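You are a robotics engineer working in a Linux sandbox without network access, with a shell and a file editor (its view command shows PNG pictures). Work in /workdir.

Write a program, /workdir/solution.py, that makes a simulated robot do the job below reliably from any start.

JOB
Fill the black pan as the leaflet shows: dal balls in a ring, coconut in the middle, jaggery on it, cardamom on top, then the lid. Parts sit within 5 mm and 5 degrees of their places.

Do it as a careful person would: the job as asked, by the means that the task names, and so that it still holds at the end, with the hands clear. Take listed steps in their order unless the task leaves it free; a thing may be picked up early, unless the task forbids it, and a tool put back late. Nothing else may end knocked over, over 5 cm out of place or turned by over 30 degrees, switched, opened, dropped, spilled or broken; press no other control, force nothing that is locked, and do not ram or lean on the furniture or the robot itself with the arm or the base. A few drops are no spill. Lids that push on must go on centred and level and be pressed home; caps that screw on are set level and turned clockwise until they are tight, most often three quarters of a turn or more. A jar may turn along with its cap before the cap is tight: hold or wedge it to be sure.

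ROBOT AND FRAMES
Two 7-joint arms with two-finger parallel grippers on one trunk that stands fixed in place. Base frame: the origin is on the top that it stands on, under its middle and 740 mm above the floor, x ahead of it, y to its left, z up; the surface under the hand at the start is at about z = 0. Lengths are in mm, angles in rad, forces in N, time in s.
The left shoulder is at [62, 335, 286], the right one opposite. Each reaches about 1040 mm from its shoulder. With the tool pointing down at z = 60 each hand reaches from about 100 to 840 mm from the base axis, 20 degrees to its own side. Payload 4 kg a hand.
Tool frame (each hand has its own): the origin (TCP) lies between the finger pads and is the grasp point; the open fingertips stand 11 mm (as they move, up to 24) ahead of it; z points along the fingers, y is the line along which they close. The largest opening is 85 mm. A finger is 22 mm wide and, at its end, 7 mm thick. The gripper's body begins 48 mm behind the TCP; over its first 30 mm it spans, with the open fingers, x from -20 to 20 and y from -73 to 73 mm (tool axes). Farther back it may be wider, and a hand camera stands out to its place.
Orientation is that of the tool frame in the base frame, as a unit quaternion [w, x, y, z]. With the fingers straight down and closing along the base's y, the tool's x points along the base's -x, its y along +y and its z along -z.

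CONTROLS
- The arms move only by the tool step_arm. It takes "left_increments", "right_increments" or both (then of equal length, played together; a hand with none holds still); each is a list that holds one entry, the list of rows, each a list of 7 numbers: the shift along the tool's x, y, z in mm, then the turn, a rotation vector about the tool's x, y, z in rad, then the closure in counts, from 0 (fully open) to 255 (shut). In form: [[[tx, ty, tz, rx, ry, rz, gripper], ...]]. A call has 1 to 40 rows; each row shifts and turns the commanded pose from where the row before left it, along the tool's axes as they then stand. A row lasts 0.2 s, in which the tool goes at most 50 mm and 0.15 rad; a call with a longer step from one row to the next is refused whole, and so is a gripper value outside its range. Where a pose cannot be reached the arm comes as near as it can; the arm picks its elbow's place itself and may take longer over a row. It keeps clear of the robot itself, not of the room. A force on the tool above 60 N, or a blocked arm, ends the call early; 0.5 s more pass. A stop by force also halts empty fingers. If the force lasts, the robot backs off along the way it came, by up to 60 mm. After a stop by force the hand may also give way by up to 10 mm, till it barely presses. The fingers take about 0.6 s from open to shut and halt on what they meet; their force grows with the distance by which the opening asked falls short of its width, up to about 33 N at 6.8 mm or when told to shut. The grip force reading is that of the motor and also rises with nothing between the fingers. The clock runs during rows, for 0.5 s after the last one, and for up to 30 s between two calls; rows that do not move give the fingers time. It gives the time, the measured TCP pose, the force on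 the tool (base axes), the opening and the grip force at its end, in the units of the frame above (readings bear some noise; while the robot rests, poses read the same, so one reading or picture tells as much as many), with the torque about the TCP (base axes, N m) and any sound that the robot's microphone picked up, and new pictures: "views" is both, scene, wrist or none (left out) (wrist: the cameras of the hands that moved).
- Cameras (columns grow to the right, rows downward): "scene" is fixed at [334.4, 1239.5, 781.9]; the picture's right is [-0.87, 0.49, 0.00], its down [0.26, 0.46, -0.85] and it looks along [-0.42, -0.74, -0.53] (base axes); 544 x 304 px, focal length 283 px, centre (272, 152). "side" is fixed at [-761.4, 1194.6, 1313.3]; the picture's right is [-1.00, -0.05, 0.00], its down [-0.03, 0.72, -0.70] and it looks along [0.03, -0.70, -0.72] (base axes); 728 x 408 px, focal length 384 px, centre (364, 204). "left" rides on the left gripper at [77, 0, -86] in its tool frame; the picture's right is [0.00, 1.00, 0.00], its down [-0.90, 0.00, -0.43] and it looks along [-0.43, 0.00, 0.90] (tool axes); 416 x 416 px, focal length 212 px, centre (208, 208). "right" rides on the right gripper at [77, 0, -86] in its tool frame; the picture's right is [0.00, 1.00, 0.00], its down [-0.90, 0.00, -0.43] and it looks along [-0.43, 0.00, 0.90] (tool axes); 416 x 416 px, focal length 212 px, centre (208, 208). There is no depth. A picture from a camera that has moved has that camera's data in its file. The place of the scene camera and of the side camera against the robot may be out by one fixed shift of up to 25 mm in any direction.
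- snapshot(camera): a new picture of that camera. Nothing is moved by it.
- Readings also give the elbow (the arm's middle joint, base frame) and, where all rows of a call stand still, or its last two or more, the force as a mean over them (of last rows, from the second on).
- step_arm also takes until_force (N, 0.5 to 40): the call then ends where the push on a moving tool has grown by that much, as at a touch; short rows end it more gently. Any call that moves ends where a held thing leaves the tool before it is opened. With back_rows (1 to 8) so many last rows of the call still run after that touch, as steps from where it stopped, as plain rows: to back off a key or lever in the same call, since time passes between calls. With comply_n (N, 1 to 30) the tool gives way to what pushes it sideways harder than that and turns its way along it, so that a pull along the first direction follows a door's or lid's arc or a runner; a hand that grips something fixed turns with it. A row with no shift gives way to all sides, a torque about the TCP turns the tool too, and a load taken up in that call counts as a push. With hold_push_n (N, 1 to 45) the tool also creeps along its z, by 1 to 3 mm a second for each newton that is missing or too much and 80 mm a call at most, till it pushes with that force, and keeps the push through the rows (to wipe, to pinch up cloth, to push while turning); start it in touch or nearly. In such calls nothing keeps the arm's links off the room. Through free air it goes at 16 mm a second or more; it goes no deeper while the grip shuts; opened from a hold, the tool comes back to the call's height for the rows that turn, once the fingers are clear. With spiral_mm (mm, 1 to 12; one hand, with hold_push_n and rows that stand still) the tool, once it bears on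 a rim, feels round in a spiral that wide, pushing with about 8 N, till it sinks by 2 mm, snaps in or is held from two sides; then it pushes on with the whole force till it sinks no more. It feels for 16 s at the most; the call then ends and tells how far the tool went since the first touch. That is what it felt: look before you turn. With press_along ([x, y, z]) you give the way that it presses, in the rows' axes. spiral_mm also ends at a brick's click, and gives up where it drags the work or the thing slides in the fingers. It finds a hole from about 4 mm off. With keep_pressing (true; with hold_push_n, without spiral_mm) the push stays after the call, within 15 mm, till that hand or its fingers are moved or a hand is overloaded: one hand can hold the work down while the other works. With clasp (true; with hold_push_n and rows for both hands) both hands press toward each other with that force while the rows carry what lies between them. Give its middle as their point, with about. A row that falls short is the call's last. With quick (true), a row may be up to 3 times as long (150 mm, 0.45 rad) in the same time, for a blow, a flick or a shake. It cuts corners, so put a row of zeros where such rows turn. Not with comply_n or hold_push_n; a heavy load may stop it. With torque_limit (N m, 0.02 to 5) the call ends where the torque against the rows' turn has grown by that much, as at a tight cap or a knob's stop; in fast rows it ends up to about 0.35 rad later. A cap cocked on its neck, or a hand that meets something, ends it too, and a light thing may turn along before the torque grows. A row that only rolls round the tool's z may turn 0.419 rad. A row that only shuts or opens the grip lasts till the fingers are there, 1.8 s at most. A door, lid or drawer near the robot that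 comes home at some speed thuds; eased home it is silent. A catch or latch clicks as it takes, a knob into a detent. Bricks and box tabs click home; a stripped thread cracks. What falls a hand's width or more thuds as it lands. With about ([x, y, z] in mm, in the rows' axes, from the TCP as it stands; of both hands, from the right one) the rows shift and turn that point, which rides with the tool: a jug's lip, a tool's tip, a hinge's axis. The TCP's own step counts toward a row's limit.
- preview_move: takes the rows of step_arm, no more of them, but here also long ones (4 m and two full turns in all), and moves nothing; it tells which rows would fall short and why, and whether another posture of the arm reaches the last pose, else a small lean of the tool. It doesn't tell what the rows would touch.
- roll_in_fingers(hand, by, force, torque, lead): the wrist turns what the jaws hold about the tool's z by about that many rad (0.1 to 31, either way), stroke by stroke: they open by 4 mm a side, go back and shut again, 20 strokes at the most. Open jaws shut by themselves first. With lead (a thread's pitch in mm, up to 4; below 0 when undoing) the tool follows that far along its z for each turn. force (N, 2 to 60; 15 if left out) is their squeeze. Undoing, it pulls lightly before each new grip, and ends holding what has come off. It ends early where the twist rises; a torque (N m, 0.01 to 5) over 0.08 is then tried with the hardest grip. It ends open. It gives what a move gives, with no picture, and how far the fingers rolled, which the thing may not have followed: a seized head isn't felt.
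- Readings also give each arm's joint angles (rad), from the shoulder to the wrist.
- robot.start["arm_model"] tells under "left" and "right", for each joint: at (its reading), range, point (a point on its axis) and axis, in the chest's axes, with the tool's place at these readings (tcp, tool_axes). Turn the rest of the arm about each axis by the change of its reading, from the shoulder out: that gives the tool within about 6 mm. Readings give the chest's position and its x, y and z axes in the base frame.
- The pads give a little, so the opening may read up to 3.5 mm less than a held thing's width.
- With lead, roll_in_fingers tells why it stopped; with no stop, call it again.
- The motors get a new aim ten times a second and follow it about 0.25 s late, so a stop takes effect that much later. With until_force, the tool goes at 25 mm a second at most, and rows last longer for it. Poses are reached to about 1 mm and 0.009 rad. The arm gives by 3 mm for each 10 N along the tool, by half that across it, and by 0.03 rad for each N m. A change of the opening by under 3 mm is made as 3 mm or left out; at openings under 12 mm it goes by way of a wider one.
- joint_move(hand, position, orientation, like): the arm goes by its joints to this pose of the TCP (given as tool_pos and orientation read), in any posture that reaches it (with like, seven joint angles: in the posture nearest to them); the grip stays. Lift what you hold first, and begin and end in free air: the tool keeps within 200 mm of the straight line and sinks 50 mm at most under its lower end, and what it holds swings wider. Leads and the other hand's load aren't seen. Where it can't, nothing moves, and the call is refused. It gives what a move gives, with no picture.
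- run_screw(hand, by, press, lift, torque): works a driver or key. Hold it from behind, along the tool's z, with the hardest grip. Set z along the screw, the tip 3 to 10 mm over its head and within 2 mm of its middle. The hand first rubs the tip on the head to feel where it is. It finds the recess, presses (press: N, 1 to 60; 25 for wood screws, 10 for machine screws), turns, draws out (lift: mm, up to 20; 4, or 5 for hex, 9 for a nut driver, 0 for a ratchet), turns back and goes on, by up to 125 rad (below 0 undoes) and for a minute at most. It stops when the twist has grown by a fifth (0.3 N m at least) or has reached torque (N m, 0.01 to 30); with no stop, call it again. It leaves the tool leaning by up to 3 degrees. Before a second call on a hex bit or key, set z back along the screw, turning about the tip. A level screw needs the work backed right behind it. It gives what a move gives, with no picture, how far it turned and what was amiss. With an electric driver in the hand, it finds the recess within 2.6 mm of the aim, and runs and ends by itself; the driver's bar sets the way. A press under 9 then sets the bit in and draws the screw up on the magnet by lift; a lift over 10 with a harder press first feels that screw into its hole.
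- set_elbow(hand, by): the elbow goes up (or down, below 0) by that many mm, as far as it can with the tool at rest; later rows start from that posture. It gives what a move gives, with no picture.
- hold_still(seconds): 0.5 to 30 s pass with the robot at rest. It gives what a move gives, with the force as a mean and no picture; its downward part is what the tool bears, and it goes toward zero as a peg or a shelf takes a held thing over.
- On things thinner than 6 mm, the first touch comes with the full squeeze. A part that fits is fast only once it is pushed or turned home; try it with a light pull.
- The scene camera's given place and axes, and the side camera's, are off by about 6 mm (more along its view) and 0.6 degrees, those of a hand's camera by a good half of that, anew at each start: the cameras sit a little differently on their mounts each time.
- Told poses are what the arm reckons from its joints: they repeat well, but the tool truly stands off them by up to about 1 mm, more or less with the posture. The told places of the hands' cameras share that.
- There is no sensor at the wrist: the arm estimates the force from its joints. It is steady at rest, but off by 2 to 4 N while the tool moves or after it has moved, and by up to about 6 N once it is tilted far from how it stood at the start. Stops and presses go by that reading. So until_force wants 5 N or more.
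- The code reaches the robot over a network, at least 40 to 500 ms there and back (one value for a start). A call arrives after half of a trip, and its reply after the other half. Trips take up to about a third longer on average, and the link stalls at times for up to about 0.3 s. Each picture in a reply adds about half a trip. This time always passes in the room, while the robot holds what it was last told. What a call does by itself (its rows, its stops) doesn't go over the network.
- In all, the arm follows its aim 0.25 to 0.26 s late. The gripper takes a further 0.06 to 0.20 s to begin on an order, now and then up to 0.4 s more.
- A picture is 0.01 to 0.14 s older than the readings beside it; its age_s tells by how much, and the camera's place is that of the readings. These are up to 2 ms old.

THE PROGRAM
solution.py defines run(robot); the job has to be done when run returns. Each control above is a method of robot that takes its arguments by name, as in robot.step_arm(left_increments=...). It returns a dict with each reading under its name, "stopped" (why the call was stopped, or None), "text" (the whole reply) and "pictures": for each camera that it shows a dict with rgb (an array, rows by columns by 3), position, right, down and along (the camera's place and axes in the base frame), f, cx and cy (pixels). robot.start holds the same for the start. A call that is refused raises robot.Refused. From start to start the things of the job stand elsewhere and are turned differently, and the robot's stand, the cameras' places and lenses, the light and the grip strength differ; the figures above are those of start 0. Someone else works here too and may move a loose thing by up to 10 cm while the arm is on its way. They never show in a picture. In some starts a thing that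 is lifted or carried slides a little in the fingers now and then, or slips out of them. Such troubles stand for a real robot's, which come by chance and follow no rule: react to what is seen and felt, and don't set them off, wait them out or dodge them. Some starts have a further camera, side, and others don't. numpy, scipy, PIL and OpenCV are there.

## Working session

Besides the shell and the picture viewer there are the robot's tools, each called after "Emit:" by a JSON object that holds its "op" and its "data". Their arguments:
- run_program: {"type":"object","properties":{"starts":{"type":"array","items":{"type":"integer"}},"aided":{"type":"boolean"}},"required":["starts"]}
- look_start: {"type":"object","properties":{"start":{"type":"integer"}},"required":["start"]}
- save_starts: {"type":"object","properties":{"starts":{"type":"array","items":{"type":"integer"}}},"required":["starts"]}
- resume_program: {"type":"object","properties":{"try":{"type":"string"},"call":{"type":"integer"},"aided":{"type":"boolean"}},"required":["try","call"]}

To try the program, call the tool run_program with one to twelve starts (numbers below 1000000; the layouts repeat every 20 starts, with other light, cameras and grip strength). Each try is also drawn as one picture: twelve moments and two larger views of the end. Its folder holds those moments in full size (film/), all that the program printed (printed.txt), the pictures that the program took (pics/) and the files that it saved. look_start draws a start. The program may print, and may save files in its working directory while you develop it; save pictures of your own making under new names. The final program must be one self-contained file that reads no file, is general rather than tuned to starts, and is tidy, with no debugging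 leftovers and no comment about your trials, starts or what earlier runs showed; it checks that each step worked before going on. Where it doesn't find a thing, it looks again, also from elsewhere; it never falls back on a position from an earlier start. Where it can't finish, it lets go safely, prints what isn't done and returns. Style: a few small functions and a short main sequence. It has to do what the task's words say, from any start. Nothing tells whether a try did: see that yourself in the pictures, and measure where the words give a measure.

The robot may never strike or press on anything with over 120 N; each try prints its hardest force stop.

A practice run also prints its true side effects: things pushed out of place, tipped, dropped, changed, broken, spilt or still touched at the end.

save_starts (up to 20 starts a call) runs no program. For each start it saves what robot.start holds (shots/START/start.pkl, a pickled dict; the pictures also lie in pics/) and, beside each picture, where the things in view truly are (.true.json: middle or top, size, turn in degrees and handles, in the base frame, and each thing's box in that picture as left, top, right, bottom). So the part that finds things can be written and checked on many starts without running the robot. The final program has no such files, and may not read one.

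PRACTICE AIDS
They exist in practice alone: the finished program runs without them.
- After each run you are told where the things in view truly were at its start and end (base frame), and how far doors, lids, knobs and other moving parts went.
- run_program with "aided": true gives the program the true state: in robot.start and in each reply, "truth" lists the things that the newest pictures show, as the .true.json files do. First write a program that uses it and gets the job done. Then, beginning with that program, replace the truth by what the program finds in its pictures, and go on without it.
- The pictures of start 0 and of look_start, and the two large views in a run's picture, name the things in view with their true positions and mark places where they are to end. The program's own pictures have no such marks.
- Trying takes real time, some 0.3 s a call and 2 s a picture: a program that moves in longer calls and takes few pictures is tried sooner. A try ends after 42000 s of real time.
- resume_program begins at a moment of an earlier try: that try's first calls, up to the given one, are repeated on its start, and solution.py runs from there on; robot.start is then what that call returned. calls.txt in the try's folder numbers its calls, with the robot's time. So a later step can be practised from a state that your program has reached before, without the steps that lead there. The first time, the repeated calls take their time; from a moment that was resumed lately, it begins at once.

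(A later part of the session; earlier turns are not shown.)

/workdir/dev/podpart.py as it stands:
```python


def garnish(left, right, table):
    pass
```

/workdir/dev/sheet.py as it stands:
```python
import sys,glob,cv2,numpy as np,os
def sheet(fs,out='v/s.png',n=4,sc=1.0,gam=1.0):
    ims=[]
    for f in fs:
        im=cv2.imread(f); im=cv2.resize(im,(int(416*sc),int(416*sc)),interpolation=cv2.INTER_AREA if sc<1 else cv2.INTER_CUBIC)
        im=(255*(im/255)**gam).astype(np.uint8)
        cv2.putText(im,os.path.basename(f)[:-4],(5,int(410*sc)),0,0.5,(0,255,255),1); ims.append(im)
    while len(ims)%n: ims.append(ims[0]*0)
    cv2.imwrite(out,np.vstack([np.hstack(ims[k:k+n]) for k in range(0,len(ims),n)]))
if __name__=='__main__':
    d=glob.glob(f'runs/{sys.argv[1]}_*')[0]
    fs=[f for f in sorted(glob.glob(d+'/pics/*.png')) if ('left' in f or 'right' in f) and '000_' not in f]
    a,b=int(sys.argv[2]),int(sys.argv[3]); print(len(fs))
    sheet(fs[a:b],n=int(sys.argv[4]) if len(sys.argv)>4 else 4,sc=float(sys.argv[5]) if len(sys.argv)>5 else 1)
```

```bash
cd /workdir; sed -n 174,203p runs/023_start14/calls.txt | cut -c1-220; ls runs/023_start14/pics | grep right.png | tr '\n' ' '; python3 - <<'E'
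import sys; sys.path.insert(0,'dev')
from sheet import *
fs=[f for f in sorted(glob.glob('runs/023_start14/pics/*_right.png')) if 170<=int(f.split('/')[-1][:3])<=221]
sheet(fs[:12],n=4,gam=.7)
E
```

```text
174 290.3 s step_arm
175 292.8 s step_arm
176 294.0 s step_arm
177 294.9 s step_arm
178 296.1 s step_arm
179 299.0 s step_arm
180 300.2 s step_arm
181 301.3 s step_arm
182 302.7 s step_arm
183 304.0 s step_arm
184 307.3 s step_arm
185 307.6 s snapshot
186 309.9 s step_arm
187 312.3 s step_arm
188 312.5 s snapshot
189 314.3 s step_arm
190 316.3 s step_arm
191 316.5 s snapshot
192 317.6 s step_arm
193 320.2 s step_arm
194 321.5 s step_arm
195 322.9 s step_arm
196 325.5 s step_arm
197 326.6 s step_arm
198 326.9 s snapshot
199 328.2 s step_arm
200 329.4 s step_arm
201 330.5 s step_arm
202 332.1 s step_arm
203 332.3 s snapshot
000_right.png 033_right.png 037_right.png 041_right.png 045_right.png 048_right.png 052_right.png 056_right.png 060_right.png 063_right.png 071_right.png 079_right.png 082_right.png 086_right.png 093_right.png 100_right.png 104_right.png 107_right.png 114_right.png 121_right.png 125_right.png 128_right.png 135_right.png 142_right.png 146_right.png 149_right.png 156_right.png 163_right.png 166_right.png 173_right.png 179_right.png 183_right.png 186_right.png 192_right.png 199_right.png 202_right.png 205_right.png 219_right.png 222_right.png 225_right.png 233_right.png 238_right.png 241_right.png 250_right.png 256_right.png 260_right.png 266_right.png 273_right.png 277_right.png 283_right.png 292_right.png 295_right.png 302_right.png 305_right.png 316_right.png 319_right.png 326_right.png 330_right.png 337_right.png 340_right.png 347_right.png 
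```

View /workdir/v/s.png

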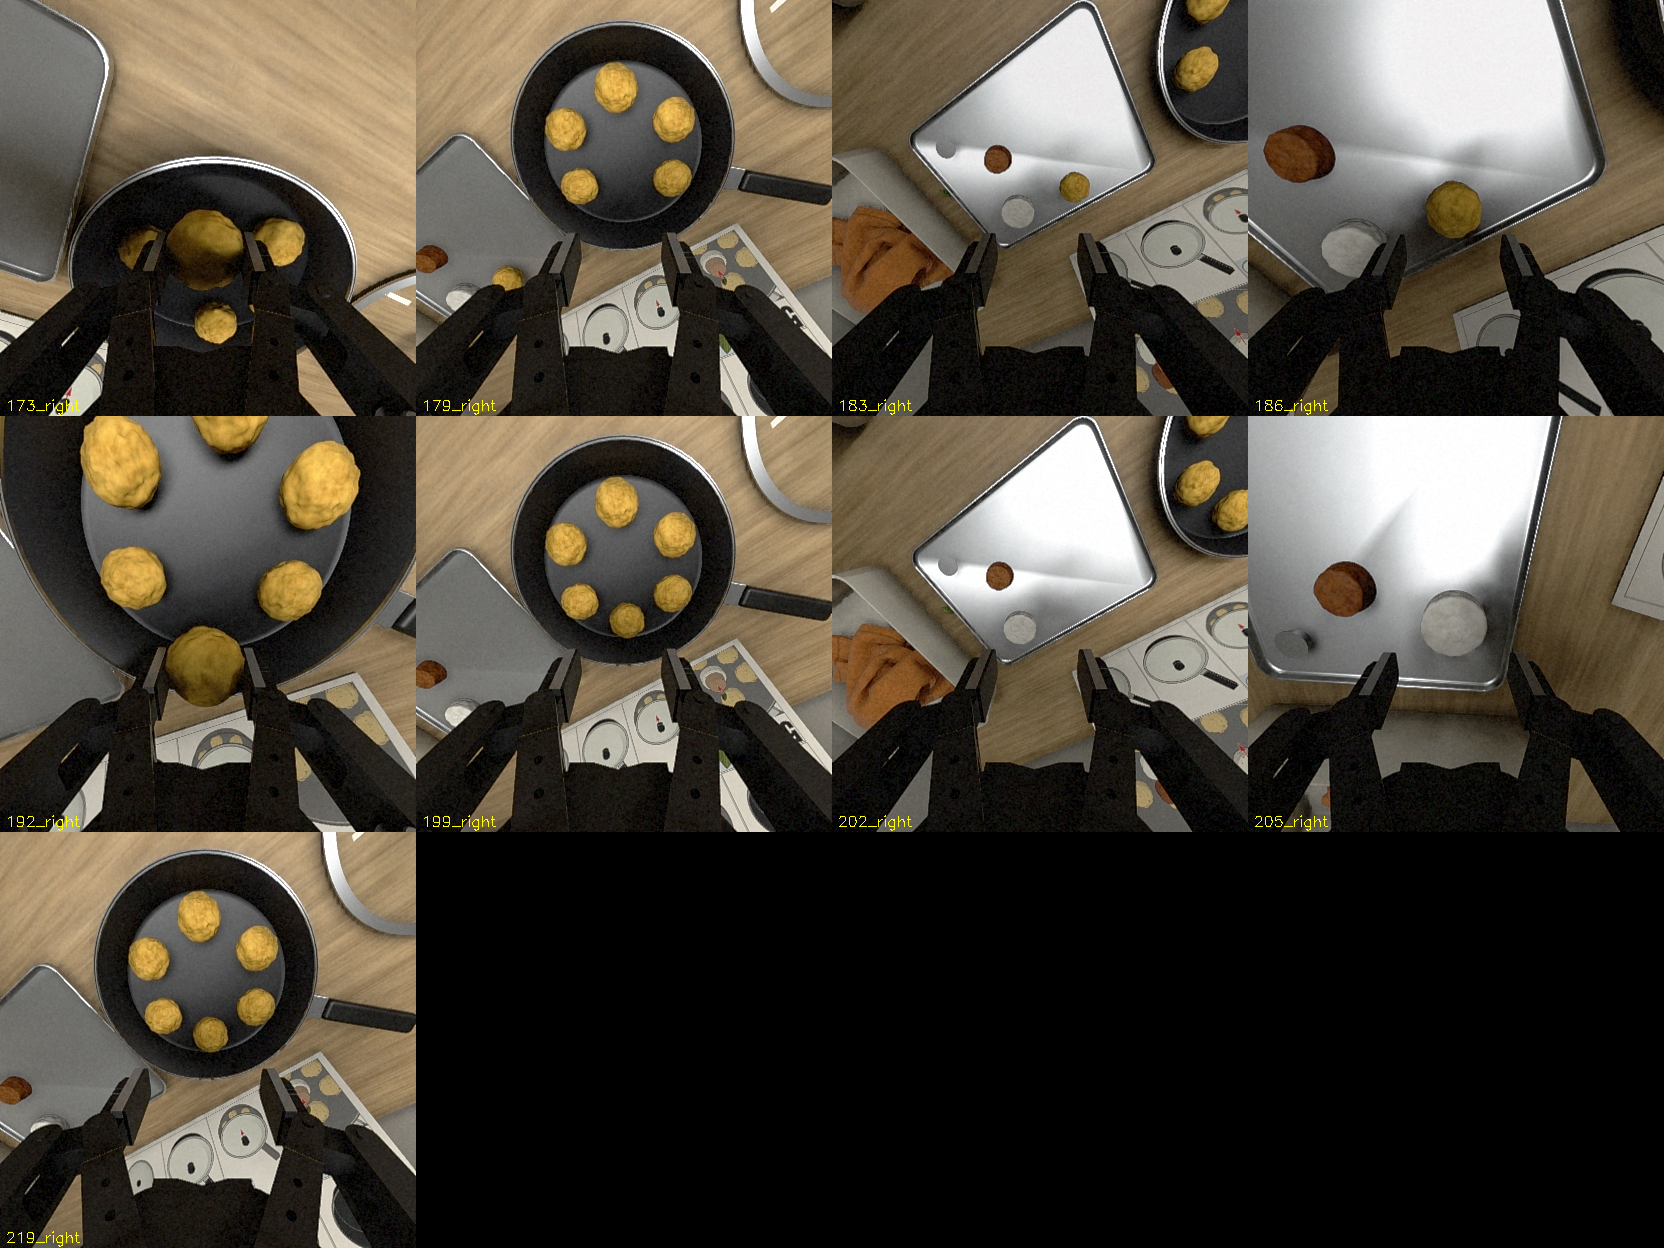

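```bash
cd /workdir && wc -l dev/core.py dev/podpart.py dev/lidpart.py dev/mainpart.py dev/trace.py && cat dev/mk.sh && cat dev/core.py
```

```text
  656 dev/core.py
    4 dev/podpart.py
   68 dev/lidpart.py
   40 dev/mainpart.py
   51 dev/trace.py
  819 total
#!/bin/bash
cd /workdir; cat dev/core.py dev/podpart.py dev/lidpart.py dev/mainpart.py "$@" > solution.py; python3 -m py_compile solution.py && wc -l solution.py
"""Fill the black pan: six dal balls in a ring, coconut, jaggery, cardamom, then the lid.

Everything is found with the hand cameras, which are first calibrated on the pan's rim.
Lengths are in mm and angles in rad, in the base frame.
"""
from types import SimpleNamespace

import cv2
import numpy as np
from scipy.optimize import least_squares
from scipy.spatial.transform import Rotation

rad, norm, PI = np.radians, np.linalg.norm, np.pi

# The leaflet's layout, about the pan's middle and from the direction of its handle.
RING_RADIUS, RING_TURN, POD_TURN = 69, rad(-15), rad(-45)
STEPS = ['ball'] * 6 + ['coconut', 'jaggery', 'cardamom', 'lid']

# Shapes are lists of (radius, height) rings.
PAN_RIM, PAN_FLOOR = [(114.7, 49.5)], 4.9
LID_RIM, LID_SEAT, KNOB_GRIP = [(120.5, 10.5)], 42.5, 68
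TRAY_HALF, TRAY_FLOOR, TRAY_WALL, TRAY_STAND = np.array([120., 150.]), 4.2, 12.5, np.array([-74.5, -105])
POD_LENGTH, POD_WIDTH = 21, 9
PARTS = {  # the grip is only just under the width: the food is soft
    'ball': SimpleNamespace(width=45, height=33, grip=42.2, tips=3.8, shape=[
        (22.5 * np.cos(a), 14 + 16.5 * np.sin(a)) for a in np.linspace(-1, 1.3, 9)]),
    'coconut': SimpleNamespace(width=54, height=20, grip=49.8, tips=2.8, shape=[(26.5, 17)]),
    'jaggery': SimpleNamespace(width=42, height=22, grip=38.2, tips=2.5, shape=[(20.3, 1), (16.3, 21)]),
}
NEAR = 3.2  # measured distance at which a part counts as in its place


class Trouble(Exception):
    """A step cannot be finished."""


# ---------------------------------------------------------------- geometry

def rot(*vector):
    return Rotation.from_rotvec(vector).as_matrix()


def unit(angle):
    return np.stack([np.cos(angle), np.sin(angle)], -1)


def turned(xy, angle):
    return np.asarray(xy)[..., :2] @ rot(0, 0, angle)[:2, :2].T


def at(xy, z):
    xy = np.asarray(xy, float)[..., :2]
    return np.concatenate([xy, np.broadcast_to(z, xy.shape[:-1])[..., None]], -1)


def apart(a, b):
    return norm(np.asarray(a)[..., :2] - np.asarray(b)[..., :2], axis=-1)


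def wrap(angle, middle=0., period=2 * PI):
    return (angle - middle + period / 2) % period - period / 2 + middle


def ramp(value, zero, one):
    return np.clip((value - zero) / (one - zero), 0, 1)


def grid(xs, ys):
    return np.stack(np.meshgrid(xs, ys, indexing='ij'), -1)


DOWN = np.diag([-1., 1, -1])
ROUND = unit(np.linspace(0, 2 * PI, 72, endpoint=False))
TABLE = grid(np.arange(100, 620, 2.), np.arange(-640, 680, 2.))


def frame(yaw, tilt=(0, 0)):
    """Tool axes: fingers down, tilted, then turned about the vertical."""
    return rot(0, 0, yaw) @ rot(*tilt, 0) @ DOWN


def tilt_of(axes, yaw):
    return Rotation.from_matrix(rot(0, 0, -yaw) @ axes @ DOWN).as_rotvec()[:2]


def tip(opening):
    """How far the fingertips stand ahead of the TCP."""
    return 11 + (np.sqrt(57.15 ** 2 - (37.7 - (85 - opening) / 2) ** 2) - 43) * 13 / 14.1


# ---------------------------------------------------------------- the hands

class Hand:
    def __init__(self, robot, name):
        self.robot, self.name = robot, name
        self.side = 1 if name == 'left' else -1
        self.shoulder = np.array([60, 330 * self.side, 286.])
        self.opening, self.yaw = 85, 0
        self.mount, self.white = np.zeros(6), np.ones(3)
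        self.read(robot.start)

    def read(self, reply):
        self.pos = np.array(reply[self.name + '_tool_pos'], float)
        self.axes = Rotation.from_quat(np.roll(reply[self.name + '_orientation'], -1)).as_matrix()
        m = self.axes @ DOWN
        self.yaw = wrap(np.arctan2(m[1, 0] - m[0, 1], m[0, 0] + m[1, 1]), self.yaw)
        self.tilt = tilt_of(self.axes, self.yaw)
        self.width = reply[self.name + '_grip_width']
        self.holding = reply[self.name + '_gripper_force'] > .25

    def bearing(self, pos):
        return np.arctan2(pos[1] - self.shoulder[1], pos[0] - self.shoulder[0])

    def twist(self, yaw, pos):
        """The last joint's angle, from one end of its range."""
        return self.side * (yaw - self.bearing(pos))

    def wound(self, yaw, pos, period=2 * PI):
        """The equivalent yaw that lies best within the last joint's range."""
        return wrap(yaw, self.bearing(pos) + self.side * (period / 2 + (rad(30) if period < 4 else 0)), period)

    def leaned(self, pos, axes):
        """The axes, leaned outward as far as needed to keep the wrist off the shoulder."""
        hinge = at(unit(self.bearing(pos) + PI / 2), 0)
        for angle in np.arange(0, .6, .01):
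            leaned = rot(*hinge * angle) @ axes
            if norm(pos - 309.5 * leaned[:, 2] - self.shoulder) >= 254:
                break
        return leaned

    def play(self, rows, **stops):
        closure = round(float(np.clip(255 * (1 - self.opening / 85.3), 0, 255)))
        rows = [[*map(float, row), closure] for row in rows]
        reply = self.robot.step_arm(**{self.name + '_increments': [rows]}, **stops)
        self.read(reply)
        return reply['stopped'] or ''

    def rows_to(self, pos, yaw, tilt, step):
        start, end = np.r_[self.pos, self.yaw, self.tilt], np.r_[pos, yaw, tilt]
        count = int(max(norm((end - start)[:3]) / step, norm((end - start)[3:]) / .12)) + 1
        here, axes = self.pos, self.axes
        for pose in np.linspace(start, end, count + 1)[1:41]:
            there, next_axes = pose[:3], self.leaned(pose[:3], frame(pose[3], pose[4:]))
            self.yaw = pose[3]
            yield np.r_[axes.T @ (there - here), Rotation.from_matrix(axes.T @ next_axes).as_rotvec()]
            here, axes = there, next_axes

    def move(self, pos, yaw=None, tilt=(0, 0), step=40, **stops):
        """Go straight to a pose; tell whether the hand got there."""
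        yaw = self.yaw if yaw is None else yaw
        for _ in range(4):
            before = self.pos
            stopped = self.play(self.rows_to(pos, yaw, tilt, step), **stops)
            if norm(self.pos - pos) < (1 if stopped else 2.5) and abs(self.yaw - yaw) < .1:
                return True
            if 'limit' in stopped or 'blocked' in stopped or norm(self.pos - before) < 1.5:
                break
        return False

    def shift(self, rise, step=20):
        return self.move(self.pos + [0, 0, rise], self.yaw, self.tilt, step)

    def lower(self, pos, force=6):
        """Go down slowly until there or touching; tell how much height is left."""
        self.move(pos, self.yaw, self.tilt, 5, until_force=force)
        return self.pos[2] - pos[2]

    def travel(self, pos, yaw, tilt=(0, 0)):
        """Cross to a pose at the greater of the two heights."""
        height = max(pos[2], self.pos[2])
        if height > self.pos[2] + 25:
            self.shift(min(height - self.pos[2], 80), 40)
        arrived = self.move(at(pos, height), yaw, tilt)
        if arrived and height > pos[2] + 1:
            arrived = self.move(pos, yaw, tilt, 30)
        return arrived

    def grip(self, opening):
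        self.opening = opening
        if self.play([np.zeros(6)]):
            self.play([np.zeros(6)])

    def look(self):
        return View(self.robot.snapshot(camera=self.name)['pictures'][self.name], self)

    def look_at(self, xy, height, yaw, back=50):
        """A picture with the camera this far back from being right over a point."""
        self.travel(at(xy, height) + frame(yaw) @ [back - 77, 0, 0], yaw)
        return self.look()

    def park(self):
        place = np.array([430, 520 * self.side, 320.])
        self.travel(place, self.bearing(place) + self.side * rad(70))

    def straighten(self):
        """Take the posture with the elbow up, from which all later moves are planned."""
        wrist = self.pos + [0, 0, 309.5] - self.shoulder
        reach, yaw = norm(wrist), self.bearing(self.pos) + self.side * rad(70)
        upper = PI / 2 - np.arcsin(wrist[2] / reach) - np.arccos((421 ** 2 + reach ** 2 - 314 ** 2) / (842 * reach))
        elbow = np.arccos((reach ** 2 - 421 ** 2 - 314 ** 2) / (2 * 421 * 314))
        like = [-self.side * self.bearing(self.pos), upper, 0, elbow, 0, PI - upper - elbow, rad(110)]
        self.yaw = yaw
        self.read(self.robot.joint_move(
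            hand=self.name, position=self.pos.tolist(), like=list(map(float, like)),
            orientation=np.roll(Rotation.from_matrix(frame(yaw)).as_quat(), 1).tolist()))


# ---------------------------------------------------------------- seeing

class View:
    """A hand camera's picture: its geometry, colour maps, and what the fingers hide."""

    def __init__(self, picture, hand):
        self.picture = picture
        self.middle = np.array([picture['cx'], picture['cy']]) - .5
        self.aim(hand.mount)
        self.rgb = cv2.GaussianBlur(picture['rgb'].astype(np.float32), (0, 0), .7)
        r, g, b = np.log(self.rgb / hand.white + 4).transpose(2, 0, 1)
        red, yellow = r - g, g - b
        self.maps = {
            'light': g, 'dark': -(g + b) / 2, 'pale': b - r, 'grey': ramp(r - b, .5, .2),
            'ball': ramp(yellow, .6, 1) * ramp(red, .6, .48) * ramp(red, .08, .2),
            'jaggery': ramp(red, .3, .55),
            'pod': ramp(yellow / 4 - red, .04, .24) * ramp(red, .2, .1)}
        self.hidden = np.zeros(g.shape, np.uint8)
        self.hidden[278:] = 1
        for side in (-1, 1):
            finger = [(x, side * (hand.width / 2 + y), tip(hand.width) - z)
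                      for x in (-12, 12) for y, z in ((-.5, 0), (8, 0), (-.5, 40), (22, 40))]
            pixels = self.project(hand.pos + finger @ hand.axes.T).astype(np.int32)
            cv2.fillConvexPoly(self.hidden, cv2.convexHull(pixels), 1)

    def aim(self, mount):
        axes = np.array([self.picture[key] for key in ('right', 'down', 'along')])
        self.pos, self.axes = self.picture['position'] + mount[:3] @ axes, rot(*mount[3:]) @ axes

    def project(self, points):
        seen = (points - self.pos) @ self.axes.T
        return seen[..., :2] / np.maximum(seen[..., 2:], 1) * self.picture['f'] + self.middle

    def on_plane(self, pixels, z):
        rays = at((pixels - self.middle) / self.picture['f'], 1) @ self.axes
        return self.pos + rays * (z - self.pos[2]) / rays[..., 2:]

    def sample(self, name, points):
        """A map's values at a grid of points, NaN where they are not seen."""
        image = np.where(self.hidden, np.nan, self.maps[name]).astype(np.float32)
        return cv2.remap(image, self.project(points).astype(np.float32), None, cv2.INTER_LINEAR, borderValue=np.nan)


def filtered(plan, kernel):
    return cv2.filter2D(np.nan_to_num(plan).astype(np.float32), -1, kernel, borderType=cv2.BORDER_CONSTANT)


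def offsets(reach):
    span = 2. * np.arange(-(reach // 2), reach // 2 + 1)
    return grid(span, span)


def band(plan, inner, outer):
    """Mean of a top view of the table between two radii round each point."""
    radius = norm(offsets(outer), axis=-1)
    kernel = 1. * (radius >= inner) * (radius <= outer)
    seen = filtered(np.isfinite(plan), kernel)
    return filtered(plan, kernel) / np.where(seen > .35 * kernel.sum(), seen, np.nan)


def ring_score(plan, radius):
    """How well edges of either sign run round each point at this radius."""
    slope = np.nan_to_num(np.gradient(plan, axis=0) + 1j * np.gradient(plan, axis=1))
    field = slope ** 2 / (abs(slope) ** 2 + .015 ** 2)
    around = offsets(radius + 4) @ [1, 1j]
    kernel = ramp(abs(abs(around) - radius), 3, 0)
    kernel = kernel / kernel.sum() * np.exp(2j * np.angle(around))
    return filtered(field.real, kernel.real) + filtered(field.imag, kernel.imag)


def peaks(score, least, spacing):
    score = np.nan_to_num(score)
    while score.max() > least:
        xy = TABLE[np.unravel_index(score.argmax(), score.shape)]
        yield xy
        score[apart(TABLE, xy) < spacing] = 0


def edges(view, name, points, normals, reach, either=False):
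    """Offset along each normal to a map's steepest fall, and the height of that fall."""
    steps = np.linspace(-reach, reach, 41)
    profile = view.sample(name, points[:, None] + at(normals, 0)[:, None] * steps[:, None])
    span = max(1, round(14 / reach))
    fall = profile[:, :-2 * span] - profile[:, 2 * span:]
    whole = np.isfinite(fall).all(1)
    fall = np.nan_to_num(abs(fall) if either else fall)
    best = fall.max(1, keepdims=True)
    close = abs(np.arange(fall.shape[1]) - fall.argmax(1)[:, None]) <= 2 * span
    weight = np.maximum(fall - .7 * best, 0) * close + 1e-9
    return weight @ steps[span:-span] / weight.sum(1), best[:, 0] * whole


def robust_solve(rows, values, weight):
    share = weight
    for _ in range(8):
        change = np.linalg.solve(rows.T * share @ rows + 1e-3 * np.eye(rows.shape[1]), rows.T * share @ values)
        share = weight / (1 + (values - rows @ change) ** 2)
    return change, share


def fit_round(view, name, base, shape, reaches=(9, 6, 4), least=.1, either=False):
    """Fit the outline of an upright round thing, starting from where its base is thought to be."""
    base, grown = np.array(base, float), 0
    radii, heights = np.array(shape, float).T
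    for reach in reaches:
        outermost = (((ROUND @ (base - view.pos)[:2])[:, None] + radii) / (view.pos[2] - base[2] - heights)).argmax(1)
        points = base + at(ROUND * (radii[outermost, None] + grown), heights[outermost])
        offset, strength = edges(view, name, points, ROUND, reach, either)
        change, share = robust_solve(np.r_[at(ROUND, 1), [[0, 0, 1]]], np.r_[offset, -grown], np.r_[strength > least, 3.])
        base[:2] += change[:2]
        grown += change[2]
    found = points + at(ROUND * offset[:, None], 0)
    return SimpleNamespace(pos=base, grown=grown, quality=share[:-1].mean(), points=found[share[:-1] > .3])


def find_pan(view):
    plan = view.sample('dark', at(TABLE, PAN_RIM[0][1]))
    for xy in peaks(band(plan, 98, 108) - band(plan, 118, 128), .4, 100):
        fit = fit_round(view, 'dark', at(xy, 0), PAN_RIM)
        if fit.quality > .25:
            return fit


def find_handle(view, pan):
    """Direction of the pan's handle: a dark bar with lighter table on both sides."""
    angles, radii = rad(np.arange(360.)), np.arange(155, 250, 6.)[:, None]
    beside = [view.sample('dark', at(pan[:2] + unit(angles) * radii[..., None] + unit(angles + PI / 2) * side, 42))
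              for side in (-5, 5, -19, 19)]
    score = np.nansum(np.minimum(*beside[:2]) - np.maximum(*beside[2:]), 0) / len(radii)
    angle = angles[score.argmax()]
    (left, sharp_left), (right, sharp_right) = (
        edges(view, 'dark', at(pan[:2] + unit(angle) * radii + normal * 12, 42), normal + 0 * radii, 7)
        for normal in (unit(angle + PI / 2), unit(angle - PI / 2)))
    good = np.minimum(sharp_left, sharp_right) > .1
    if score.max() > .45 and good.sum() > 5:
        return angle + np.median(((left - right) / 2 / radii[:, 0])[good])


def find_tray(view):
    plan, scores = view.sample('grey', at(TABLE, 12)) - .5, {}
    for yaw in rad(np.arange(-18, 19, 6)):
        outside = (abs(turned(offsets(200), -yaw)) - TRAY_HALF).max(-1)
        inner, outer = 1. * (abs(outside + 13) < 9), 1. * (abs(outside - 12) < 8)
        scores[yaw] = filtered(plan, (inner - outer) / inner.sum())
    yaw = max(scores, key=lambda key: scores[key].max())
    xy = next(peaks(scores[yaw], .45, 100), None)
    if xy is None:
        return None
    sides = np.repeat(unit(np.arange(4) * PI / 2), 15, 0)
    border = (sides + np.tile(np.linspace(-.8, .8, 15), 4)[:, None] * sides[:, ::-1]) * TRAY_HALF
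    for reach in (14, 7, 5):
        normals, points = turned(sides, yaw), turned(border, yaw)
        offset, strength = edges(view, 'grey', at(xy + points, 12), normals, reach)
        lever = (turned(points, PI / 2) * normals).sum(1) / 100
        change, share = robust_solve(np.c_[normals, lever, np.ones(60)], offset, 1. * (strength > .08))
        xy, yaw = xy + change[:2], yaw + change[2] / 100
    return SimpleNamespace(pos=xy, yaw=yaw) if share.mean() > .35 else None


def fit_part(view, kind, base):
    if kind == 'coconut':
        return fit_round(view, 'light', base, PARTS[kind].shape, (4, 3, 2.5), .03, either=True)
    return fit_round(view, kind, base, PARTS[kind].shape, (7, 5, 4))


def find_parts(view, kind, table):
    """Where parts of a kind stand, the clearest first."""
    points = at(TABLE, TRAY_FLOOR + 17)
    if kind == 'coconut':
        score = ring_score(view.sample('light', points), 26) * band(view.sample('grey', points), 0, 22)
    else:
        plan = view.sample(kind, points)
        score = band(plan, 0, 16) - band(plan, 28, 34)
    fits = [fit_part(view, kind, at(xy, floor_at(table, xy))) for xy in peaks(score * within_work(table), .45, 35)]
    least = .6 if kind == 'coconut' else .4
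    return [fit.pos for fit in sorted(fits, key=lambda fit: -fit.quality) if fit.quality > least and abs(fit.grown) < 4]


def fit_pod(view, xy, floor):
    """The cardamom's middle and the direction of its long axis, from its green patch."""
    around = grid(*[np.arange(-22, 22.1, .4)] * 2)
    green = np.nan_to_num(view.sample('pod', at(xy[:2] + around, floor + 4)))
    count, labels, stats, _ = cv2.connectedComponentsWithStats((green > .3).astype(np.uint8))
    if count < 2:
        return None
    weight = green * (labels == 1 + stats[1:, cv2.CC_STAT_AREA].argmax())
    middle = (around * weight[..., None]).sum((0, 1)) / weight.sum()
    moment = (((around - middle) @ [1, 1j]) ** 2 * weight).sum()
    if 35 < weight.sum() * .4 ** 2 < 260:
        return SimpleNamespace(pos=at(xy[:2] + middle, floor), axis=np.angle(moment) / 2)


def find_pod(view, table):
    plan = view.sample('pod', at(TABLE, TRAY_FLOOR + 4))
    for xy in peaks((band(plan, 0, 4) - band(plan, 14, 20)) * within_work(table), .3, 30):
        pod = fit_pod(view, xy, floor_at(table, xy))
        if pod:
            return pod


def find_lid(view):
    """The lid on the table: a black knob in the middle of a steel ring."""
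    plan = view.sample('dark', at(TABLE, 62))
    for xy in peaks(band(plan, 0, 12) - band(plan, 26, 32), .4, 40):
        fit = fit_round(view, 'pale', at(xy, 0), LID_RIM, least=.05)
        if fit.quality > .4 and abs(fit.grown) < 4:
            return fit.pos


# ---------------------------------------------------------------- what is known of the table

def on_tray(table, xy):
    return turned(np.asarray(xy)[..., :2] - table.tray.pos, -table.tray.yaw)


def from_tray(table, xy):
    return table.tray.pos + turned(xy, table.tray.yaw)


def within_work(table):
    """Where parts are looked for: not on the leaflet behind the work, nor in what stands beside the tray."""
    x, y = np.moveaxis(on_tray(table, TABLE), -1, 0)
    return (x < TRAY_HALF[0] + 45) & (y > -TRAY_HALF[1] - 30) | (apart(TABLE, table.pan) < 120)


def floor_at(table, xy):
    if apart(xy, table.pan) < PAN_RIM[0][0]:
        return PAN_FLOOR
    return TRAY_FLOOR if (abs(on_tray(table, xy)) < TRAY_HALF).all() else 0.


def place_of(table, step):
    """Where the base of this step's part belongs."""
    if step < 6:
        return at(table.pan + RING_RADIUS * unit(table.handle + RING_TURN + step * PI / 3), PAN_FLOOR)
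    return at(table.pan, PAN_FLOOR + sum(PARTS[kind].height for kind in STEPS[6:step]))


def obstacles(table, besides):
    """Points on the tops of all that the hand must miss, leaving out the part at `besides`."""
    line = np.linspace(-1, 1, 120)[:, None]
    frame_line = np.concatenate([side + line * side[::-1] for side in unit(np.arange(4) * PI / 2)])
    points = [at(from_tray(table, frame_line * (TRAY_HALF - inset)), TRAY_WALL) for inset in (0, 4.5)]
    points.append(at(from_tray(table, TRAY_STAND + 14.5 * ROUND), 17))
    points.append(at(from_tray(table, line * [150, 0] - [0, TRAY_HALF[1] + 37]), 80))
    points += [at(table.pan + radius * ROUND, z) for radius, z in ((100, 8), (107, 28), (114, 50), (118, 50))]
    points.append(at(table.pan + unit(table.handle) * (195 + 75 * line), 55))
    for kind, pos in table.loose + table.in_pan:
        if apart(pos, besides) > 12:
            points += [pos + at(ROUND * radius, z + 3) for radius, z in PARTS[kind].shape[::2]]
    return np.concatenate(points)


def room(points, tips, axes, opening):
    """The least gap between the hand, with its fingertips at `tips`, and the points."""
    x, y, z = ((points - tips) @ axes).T
    depth = np.interp(-z, [35, 36, 84, 85], [11, 19.5, 19.5, 38])
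    span = np.minimum(opening / 2 + np.interp(-z, [0, 12, 37, 50, 88], [7, 8, 20, 31, 50]), 73)
    return np.max([abs(x) - depth, abs(y) - span, z], 0).min()


def yaws(hand, pos, step=10):
    return hand.bearing(pos) + hand.side * rad(np.arange(25, 336, step))


def best_yaw(hand, table, tips, opening, besides, tilt=None):
    """The yaw that leaves the fingers room, keeps them level and turns the wrist least."""
    points = obstacles(table, besides)

    def cost(yaw):
        axes = hand.leaned(tips + [0, 0, 20], frame(yaw)) if tilt is None else frame(yaw, tilt)
        return 20 * abs(axes[2, 1]) + abs(hand.twist(yaw, tips) - rad(70)) - min(room(points, tips, axes, opening), 8)
    return min(yaws(hand, tips), key=cost)


# ---------------------------------------------------------------- looking about

def locate_pan(hand, table):
    for xy in (table.pan, (400, -120), (400, 200), (300, 50)):
        fit = find_pan(hand.look_at(xy, 280, hand.wound(rad(-45), xy, PI)))
        if fit:
            table.pan = fit.pos[:2]
            return
    raise Trouble('the pan was not found')


def solve_mount(views, rims, pan):
    """The camera's offset on its mount that makes all views agree on the rim; and their misfit."""
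    radius, height = PAN_RIM[0]

    def misfit(x):
        for view in views:
            view.aim(x[:6])
        gaps = [apart(view.on_plane(rim, height), x[6:8]) - x[8] for view, rim in zip(views, rims)]
        return np.concatenate(gaps + [x[:3] / 3, x[3:6] / .006, [(x[8] - radius) / .7]])
    best = least_squares(misfit, np.r_[np.zeros(6), pan, radius], loss='soft_l1', f_scale=.5, x_scale='jac')
    return best.x[:6], np.percentile(abs(misfit(best.x)), 90)


def calibrate(hand, table):
    """Find the camera's true place from four views of the rim, and its colour cast from the pan's floor."""
    for _ in range(4):
        locate_pan(hand, table)
        views = [hand.look_at(table.pan, height, hand.bearing(table.pan) + hand.side * rad(turn), back)
                 for turn, height, back in ((270, 200, 50), (200, 110, 40), (110, 200, 50), (35, 110, 40))]
        fits = [find_pan(view) for view in views]
        if not all(fits):
            continue
        mount, misfit = solve_mount(views, [view.project(fit.points) for view, fit in zip(views, fits)], table.pan)
        if misfit < 1.2 and norm(mount[:3]) < 20:
            floor = views[0].project(at(table.pan + offsets(50), PAN_FLOOR)).astype(int)
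            grey = views[0].rgb[floor[..., 1], floor[..., 0]].mean((0, 1))
            hand.mount, hand.white = mount, grey / grey[1]
            return
    raise Trouble(f'the {hand.name} camera could not be calibrated')


def inspect_pan(hand, table):
    """Look into the pan from above and measure where it and its handle are."""
    for attempt in range(5):
        view = hand.look_at(table.pan, 190, hand.wound(table.handle - rad(80), table.pan, PI))
        fit = find_pan(view)
        if not fit:
            locate_pan(hand, table)
            continue
        moved, table.pan = apart(fit.pos, table.pan), fit.pos[:2]
        handle = find_handle(view, table.pan)
        table.handle = table.handle + rad(70) if handle is None else handle
        if handle is not None and moved < 25:
            return view
    raise Trouble('the pan and its handle were not seen clearly')


def first_open_step(hand, table):
    """The first of the round parts that is not in its place, going by a fresh look."""
    view = inspect_pan(hand, table)
    table.in_pan = [(kind, pos) for kind in PARTS for pos in find_parts(view, kind, table)
                    if apart(pos, table.pan) < 110 and (kind == 'ball' or apart(pos, table.pan) > 20)]
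    for step, kind in ((6, 'coconut'), (7, 'jaggery')):
        place = place_of(table, step)
        if kind == 'coconut':
            fit = fit_round(view, 'light', place, PARTS[kind].shape, (14, 7, 3))
        else:
            fit = fit_round(view, kind, place, PARTS[kind].shape, (14, 7, 4))
        if fit.quality > .45 and abs(fit.grown) < 3.5 and apart(fit.pos, place) <= 20:
            table.in_pan.append((kind, fit.pos))
    for step, kind in enumerate(STEPS[:8]):
        if not any(k == kind and apart(pos, place_of(table, step)) < table.near[step] for k, pos in table.in_pan):
            return step
    return 8


def tray_views(hand, table):
    """Views of the tray and the table round it, each from another place."""
    for shift, height, turn in (((10, 0), 240, 45), ((0, -50), 200, 100), ((0, 70), 240, 200), ((-90, 60), 280, 290)):
        xy = table.tray.pos + shift
        view = hand.look_at(xy, height, hand.bearing(xy) + hand.side * rad(turn), 70)
        table.tray = find_tray(view) or table.tray
        table.loose = [(kind, pos) for kind in PARTS for pos in find_parts(view, kind, table)
                       if apart(pos, table.pan) > 120]
        yield view


def locate_tray(hand, table):
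    for shift in ((0, -300), (0, -420), (60, -200), (-80, -300)):
        xy = table.pan + shift
        table.tray = find_tray(hand.look_at(xy, 280, hand.bearing(xy) + hand.side * rad(45), 70))
        if table.tray:
            return
    raise Trouble('the tray was not found')


# ---------------------------------------------------------------- the round parts

def choose_part(hand, table, step):
    """The part for this step: one that lies astray in the pan, else one from the tray."""
    kind, place = STEPS[step], place_of(table, step)
    taken = [place_of(table, other) for other in range(6) if other != step]
    astray = [pos for k, pos in table.in_pan if k == kind and apart(np.array(taken), pos).min() > 15]
    if astray:
        return min(astray, key=lambda pos: apart(pos, place))
    for _ in tray_views(hand, table):
        found = [pos for k, pos in table.loose if k == kind]
        if found:
            return max(found, key=lambda pos: pos[1]) if kind == 'ball' else found[0]
    return None


def pick(hand, table, kind, base, squeeze):
    """Look closely, take the part gently and lift it; tell whether it came along."""
    part = PARTS[kind]
    opening = part.width + (9 if apart(base, table.pan) < 120 else 14)
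    yaw = best_yaw(hand, table, base + [0, 0, part.tips], opening, base)
    axes = hand.leaned(base + [0, 0, 25], frame(yaw))
    to_tcp = [0, 0, part.tips + 11 * abs(axes[2, 0]) / 2] - axes[:, 2] * tip(part.grip)
    hand.opening = opening
    if not hand.travel(base + to_tcp + [0, 0, 58], yaw, tilt_of(axes, yaw)):
        return False
    fit = fit_part(hand.look(), kind, base)
    if fit.quality < .3 or apart(fit.pos, base) > 8:
        return False
    grasp = fit.pos + to_tcp
    hand.move(grasp + [0, 0, 42], yaw, hand.tilt)
    if hand.lower(grasp) < 2.5:
        hand.grip(part.grip - squeeze)
        hand.shift(60, 25)
        if hand.holding:
            return True
        hand.lower(grasp + [0, 0, 2])
        hand.grip(opening)
    hand.move(grasp + [0, 0, 70], yaw, hand.tilt, 20)
    return False


def put(hand, table, step, source):
    """Carry the held part low to its place, make sure that the pan is still there, and set it down."""
    part, tilt = PARTS[STEPS[step]], hand.tilt
    lean = abs(hand.axes[2, 0])
    for _ in range(3):
        tips = place_of(table, step) + [0, 0, part.tips + 11 * lean / 2 + .6]
        yaw = best_yaw(hand, table, tips, part.width + 6, source, tilt)
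        target = tips - frame(yaw, tilt)[:, 2] * tip(part.grip)
        hand.travel(at(target, max(hand.pos[2], target[2] + 40)), yaw, tilt)
        fit = find_pan(hand.look())
        if not hand.holding or not fit or apart(fit.pos, table.pan) < 4:
            break
        table.pan = fit.pos[:2]
    if hand.holding:
        hand.lower(target)
    hand.grip(part.width + 6)
    hand.move(at(hand.pos, 115), hand.yaw, hand.tilt, 20)


def fill(hand, table):
    """Put in balls, coconut and jaggery, checking all of them after each one."""
    tries, drops = [0] * 8, [0] * 8
    while (step := first_open_step(hand, table)) < 8:
        table.step, kind = step, STEPS[step]
        tries[step] += 1
        if tries[step] > 9:
            raise Trouble(f'the {kind} could not be brought to its place')
        table.near[step] = min(NEAR + .3 * (tries[step] - 1), 4.5)
        base = choose_part(hand, table, step)
        if base is None:
            continue
        if pick(hand, table, kind, base, min(.4 * drops[step], 1.5)):
            put(hand, table, step, base)
        else:
            drops[step] += 1
```

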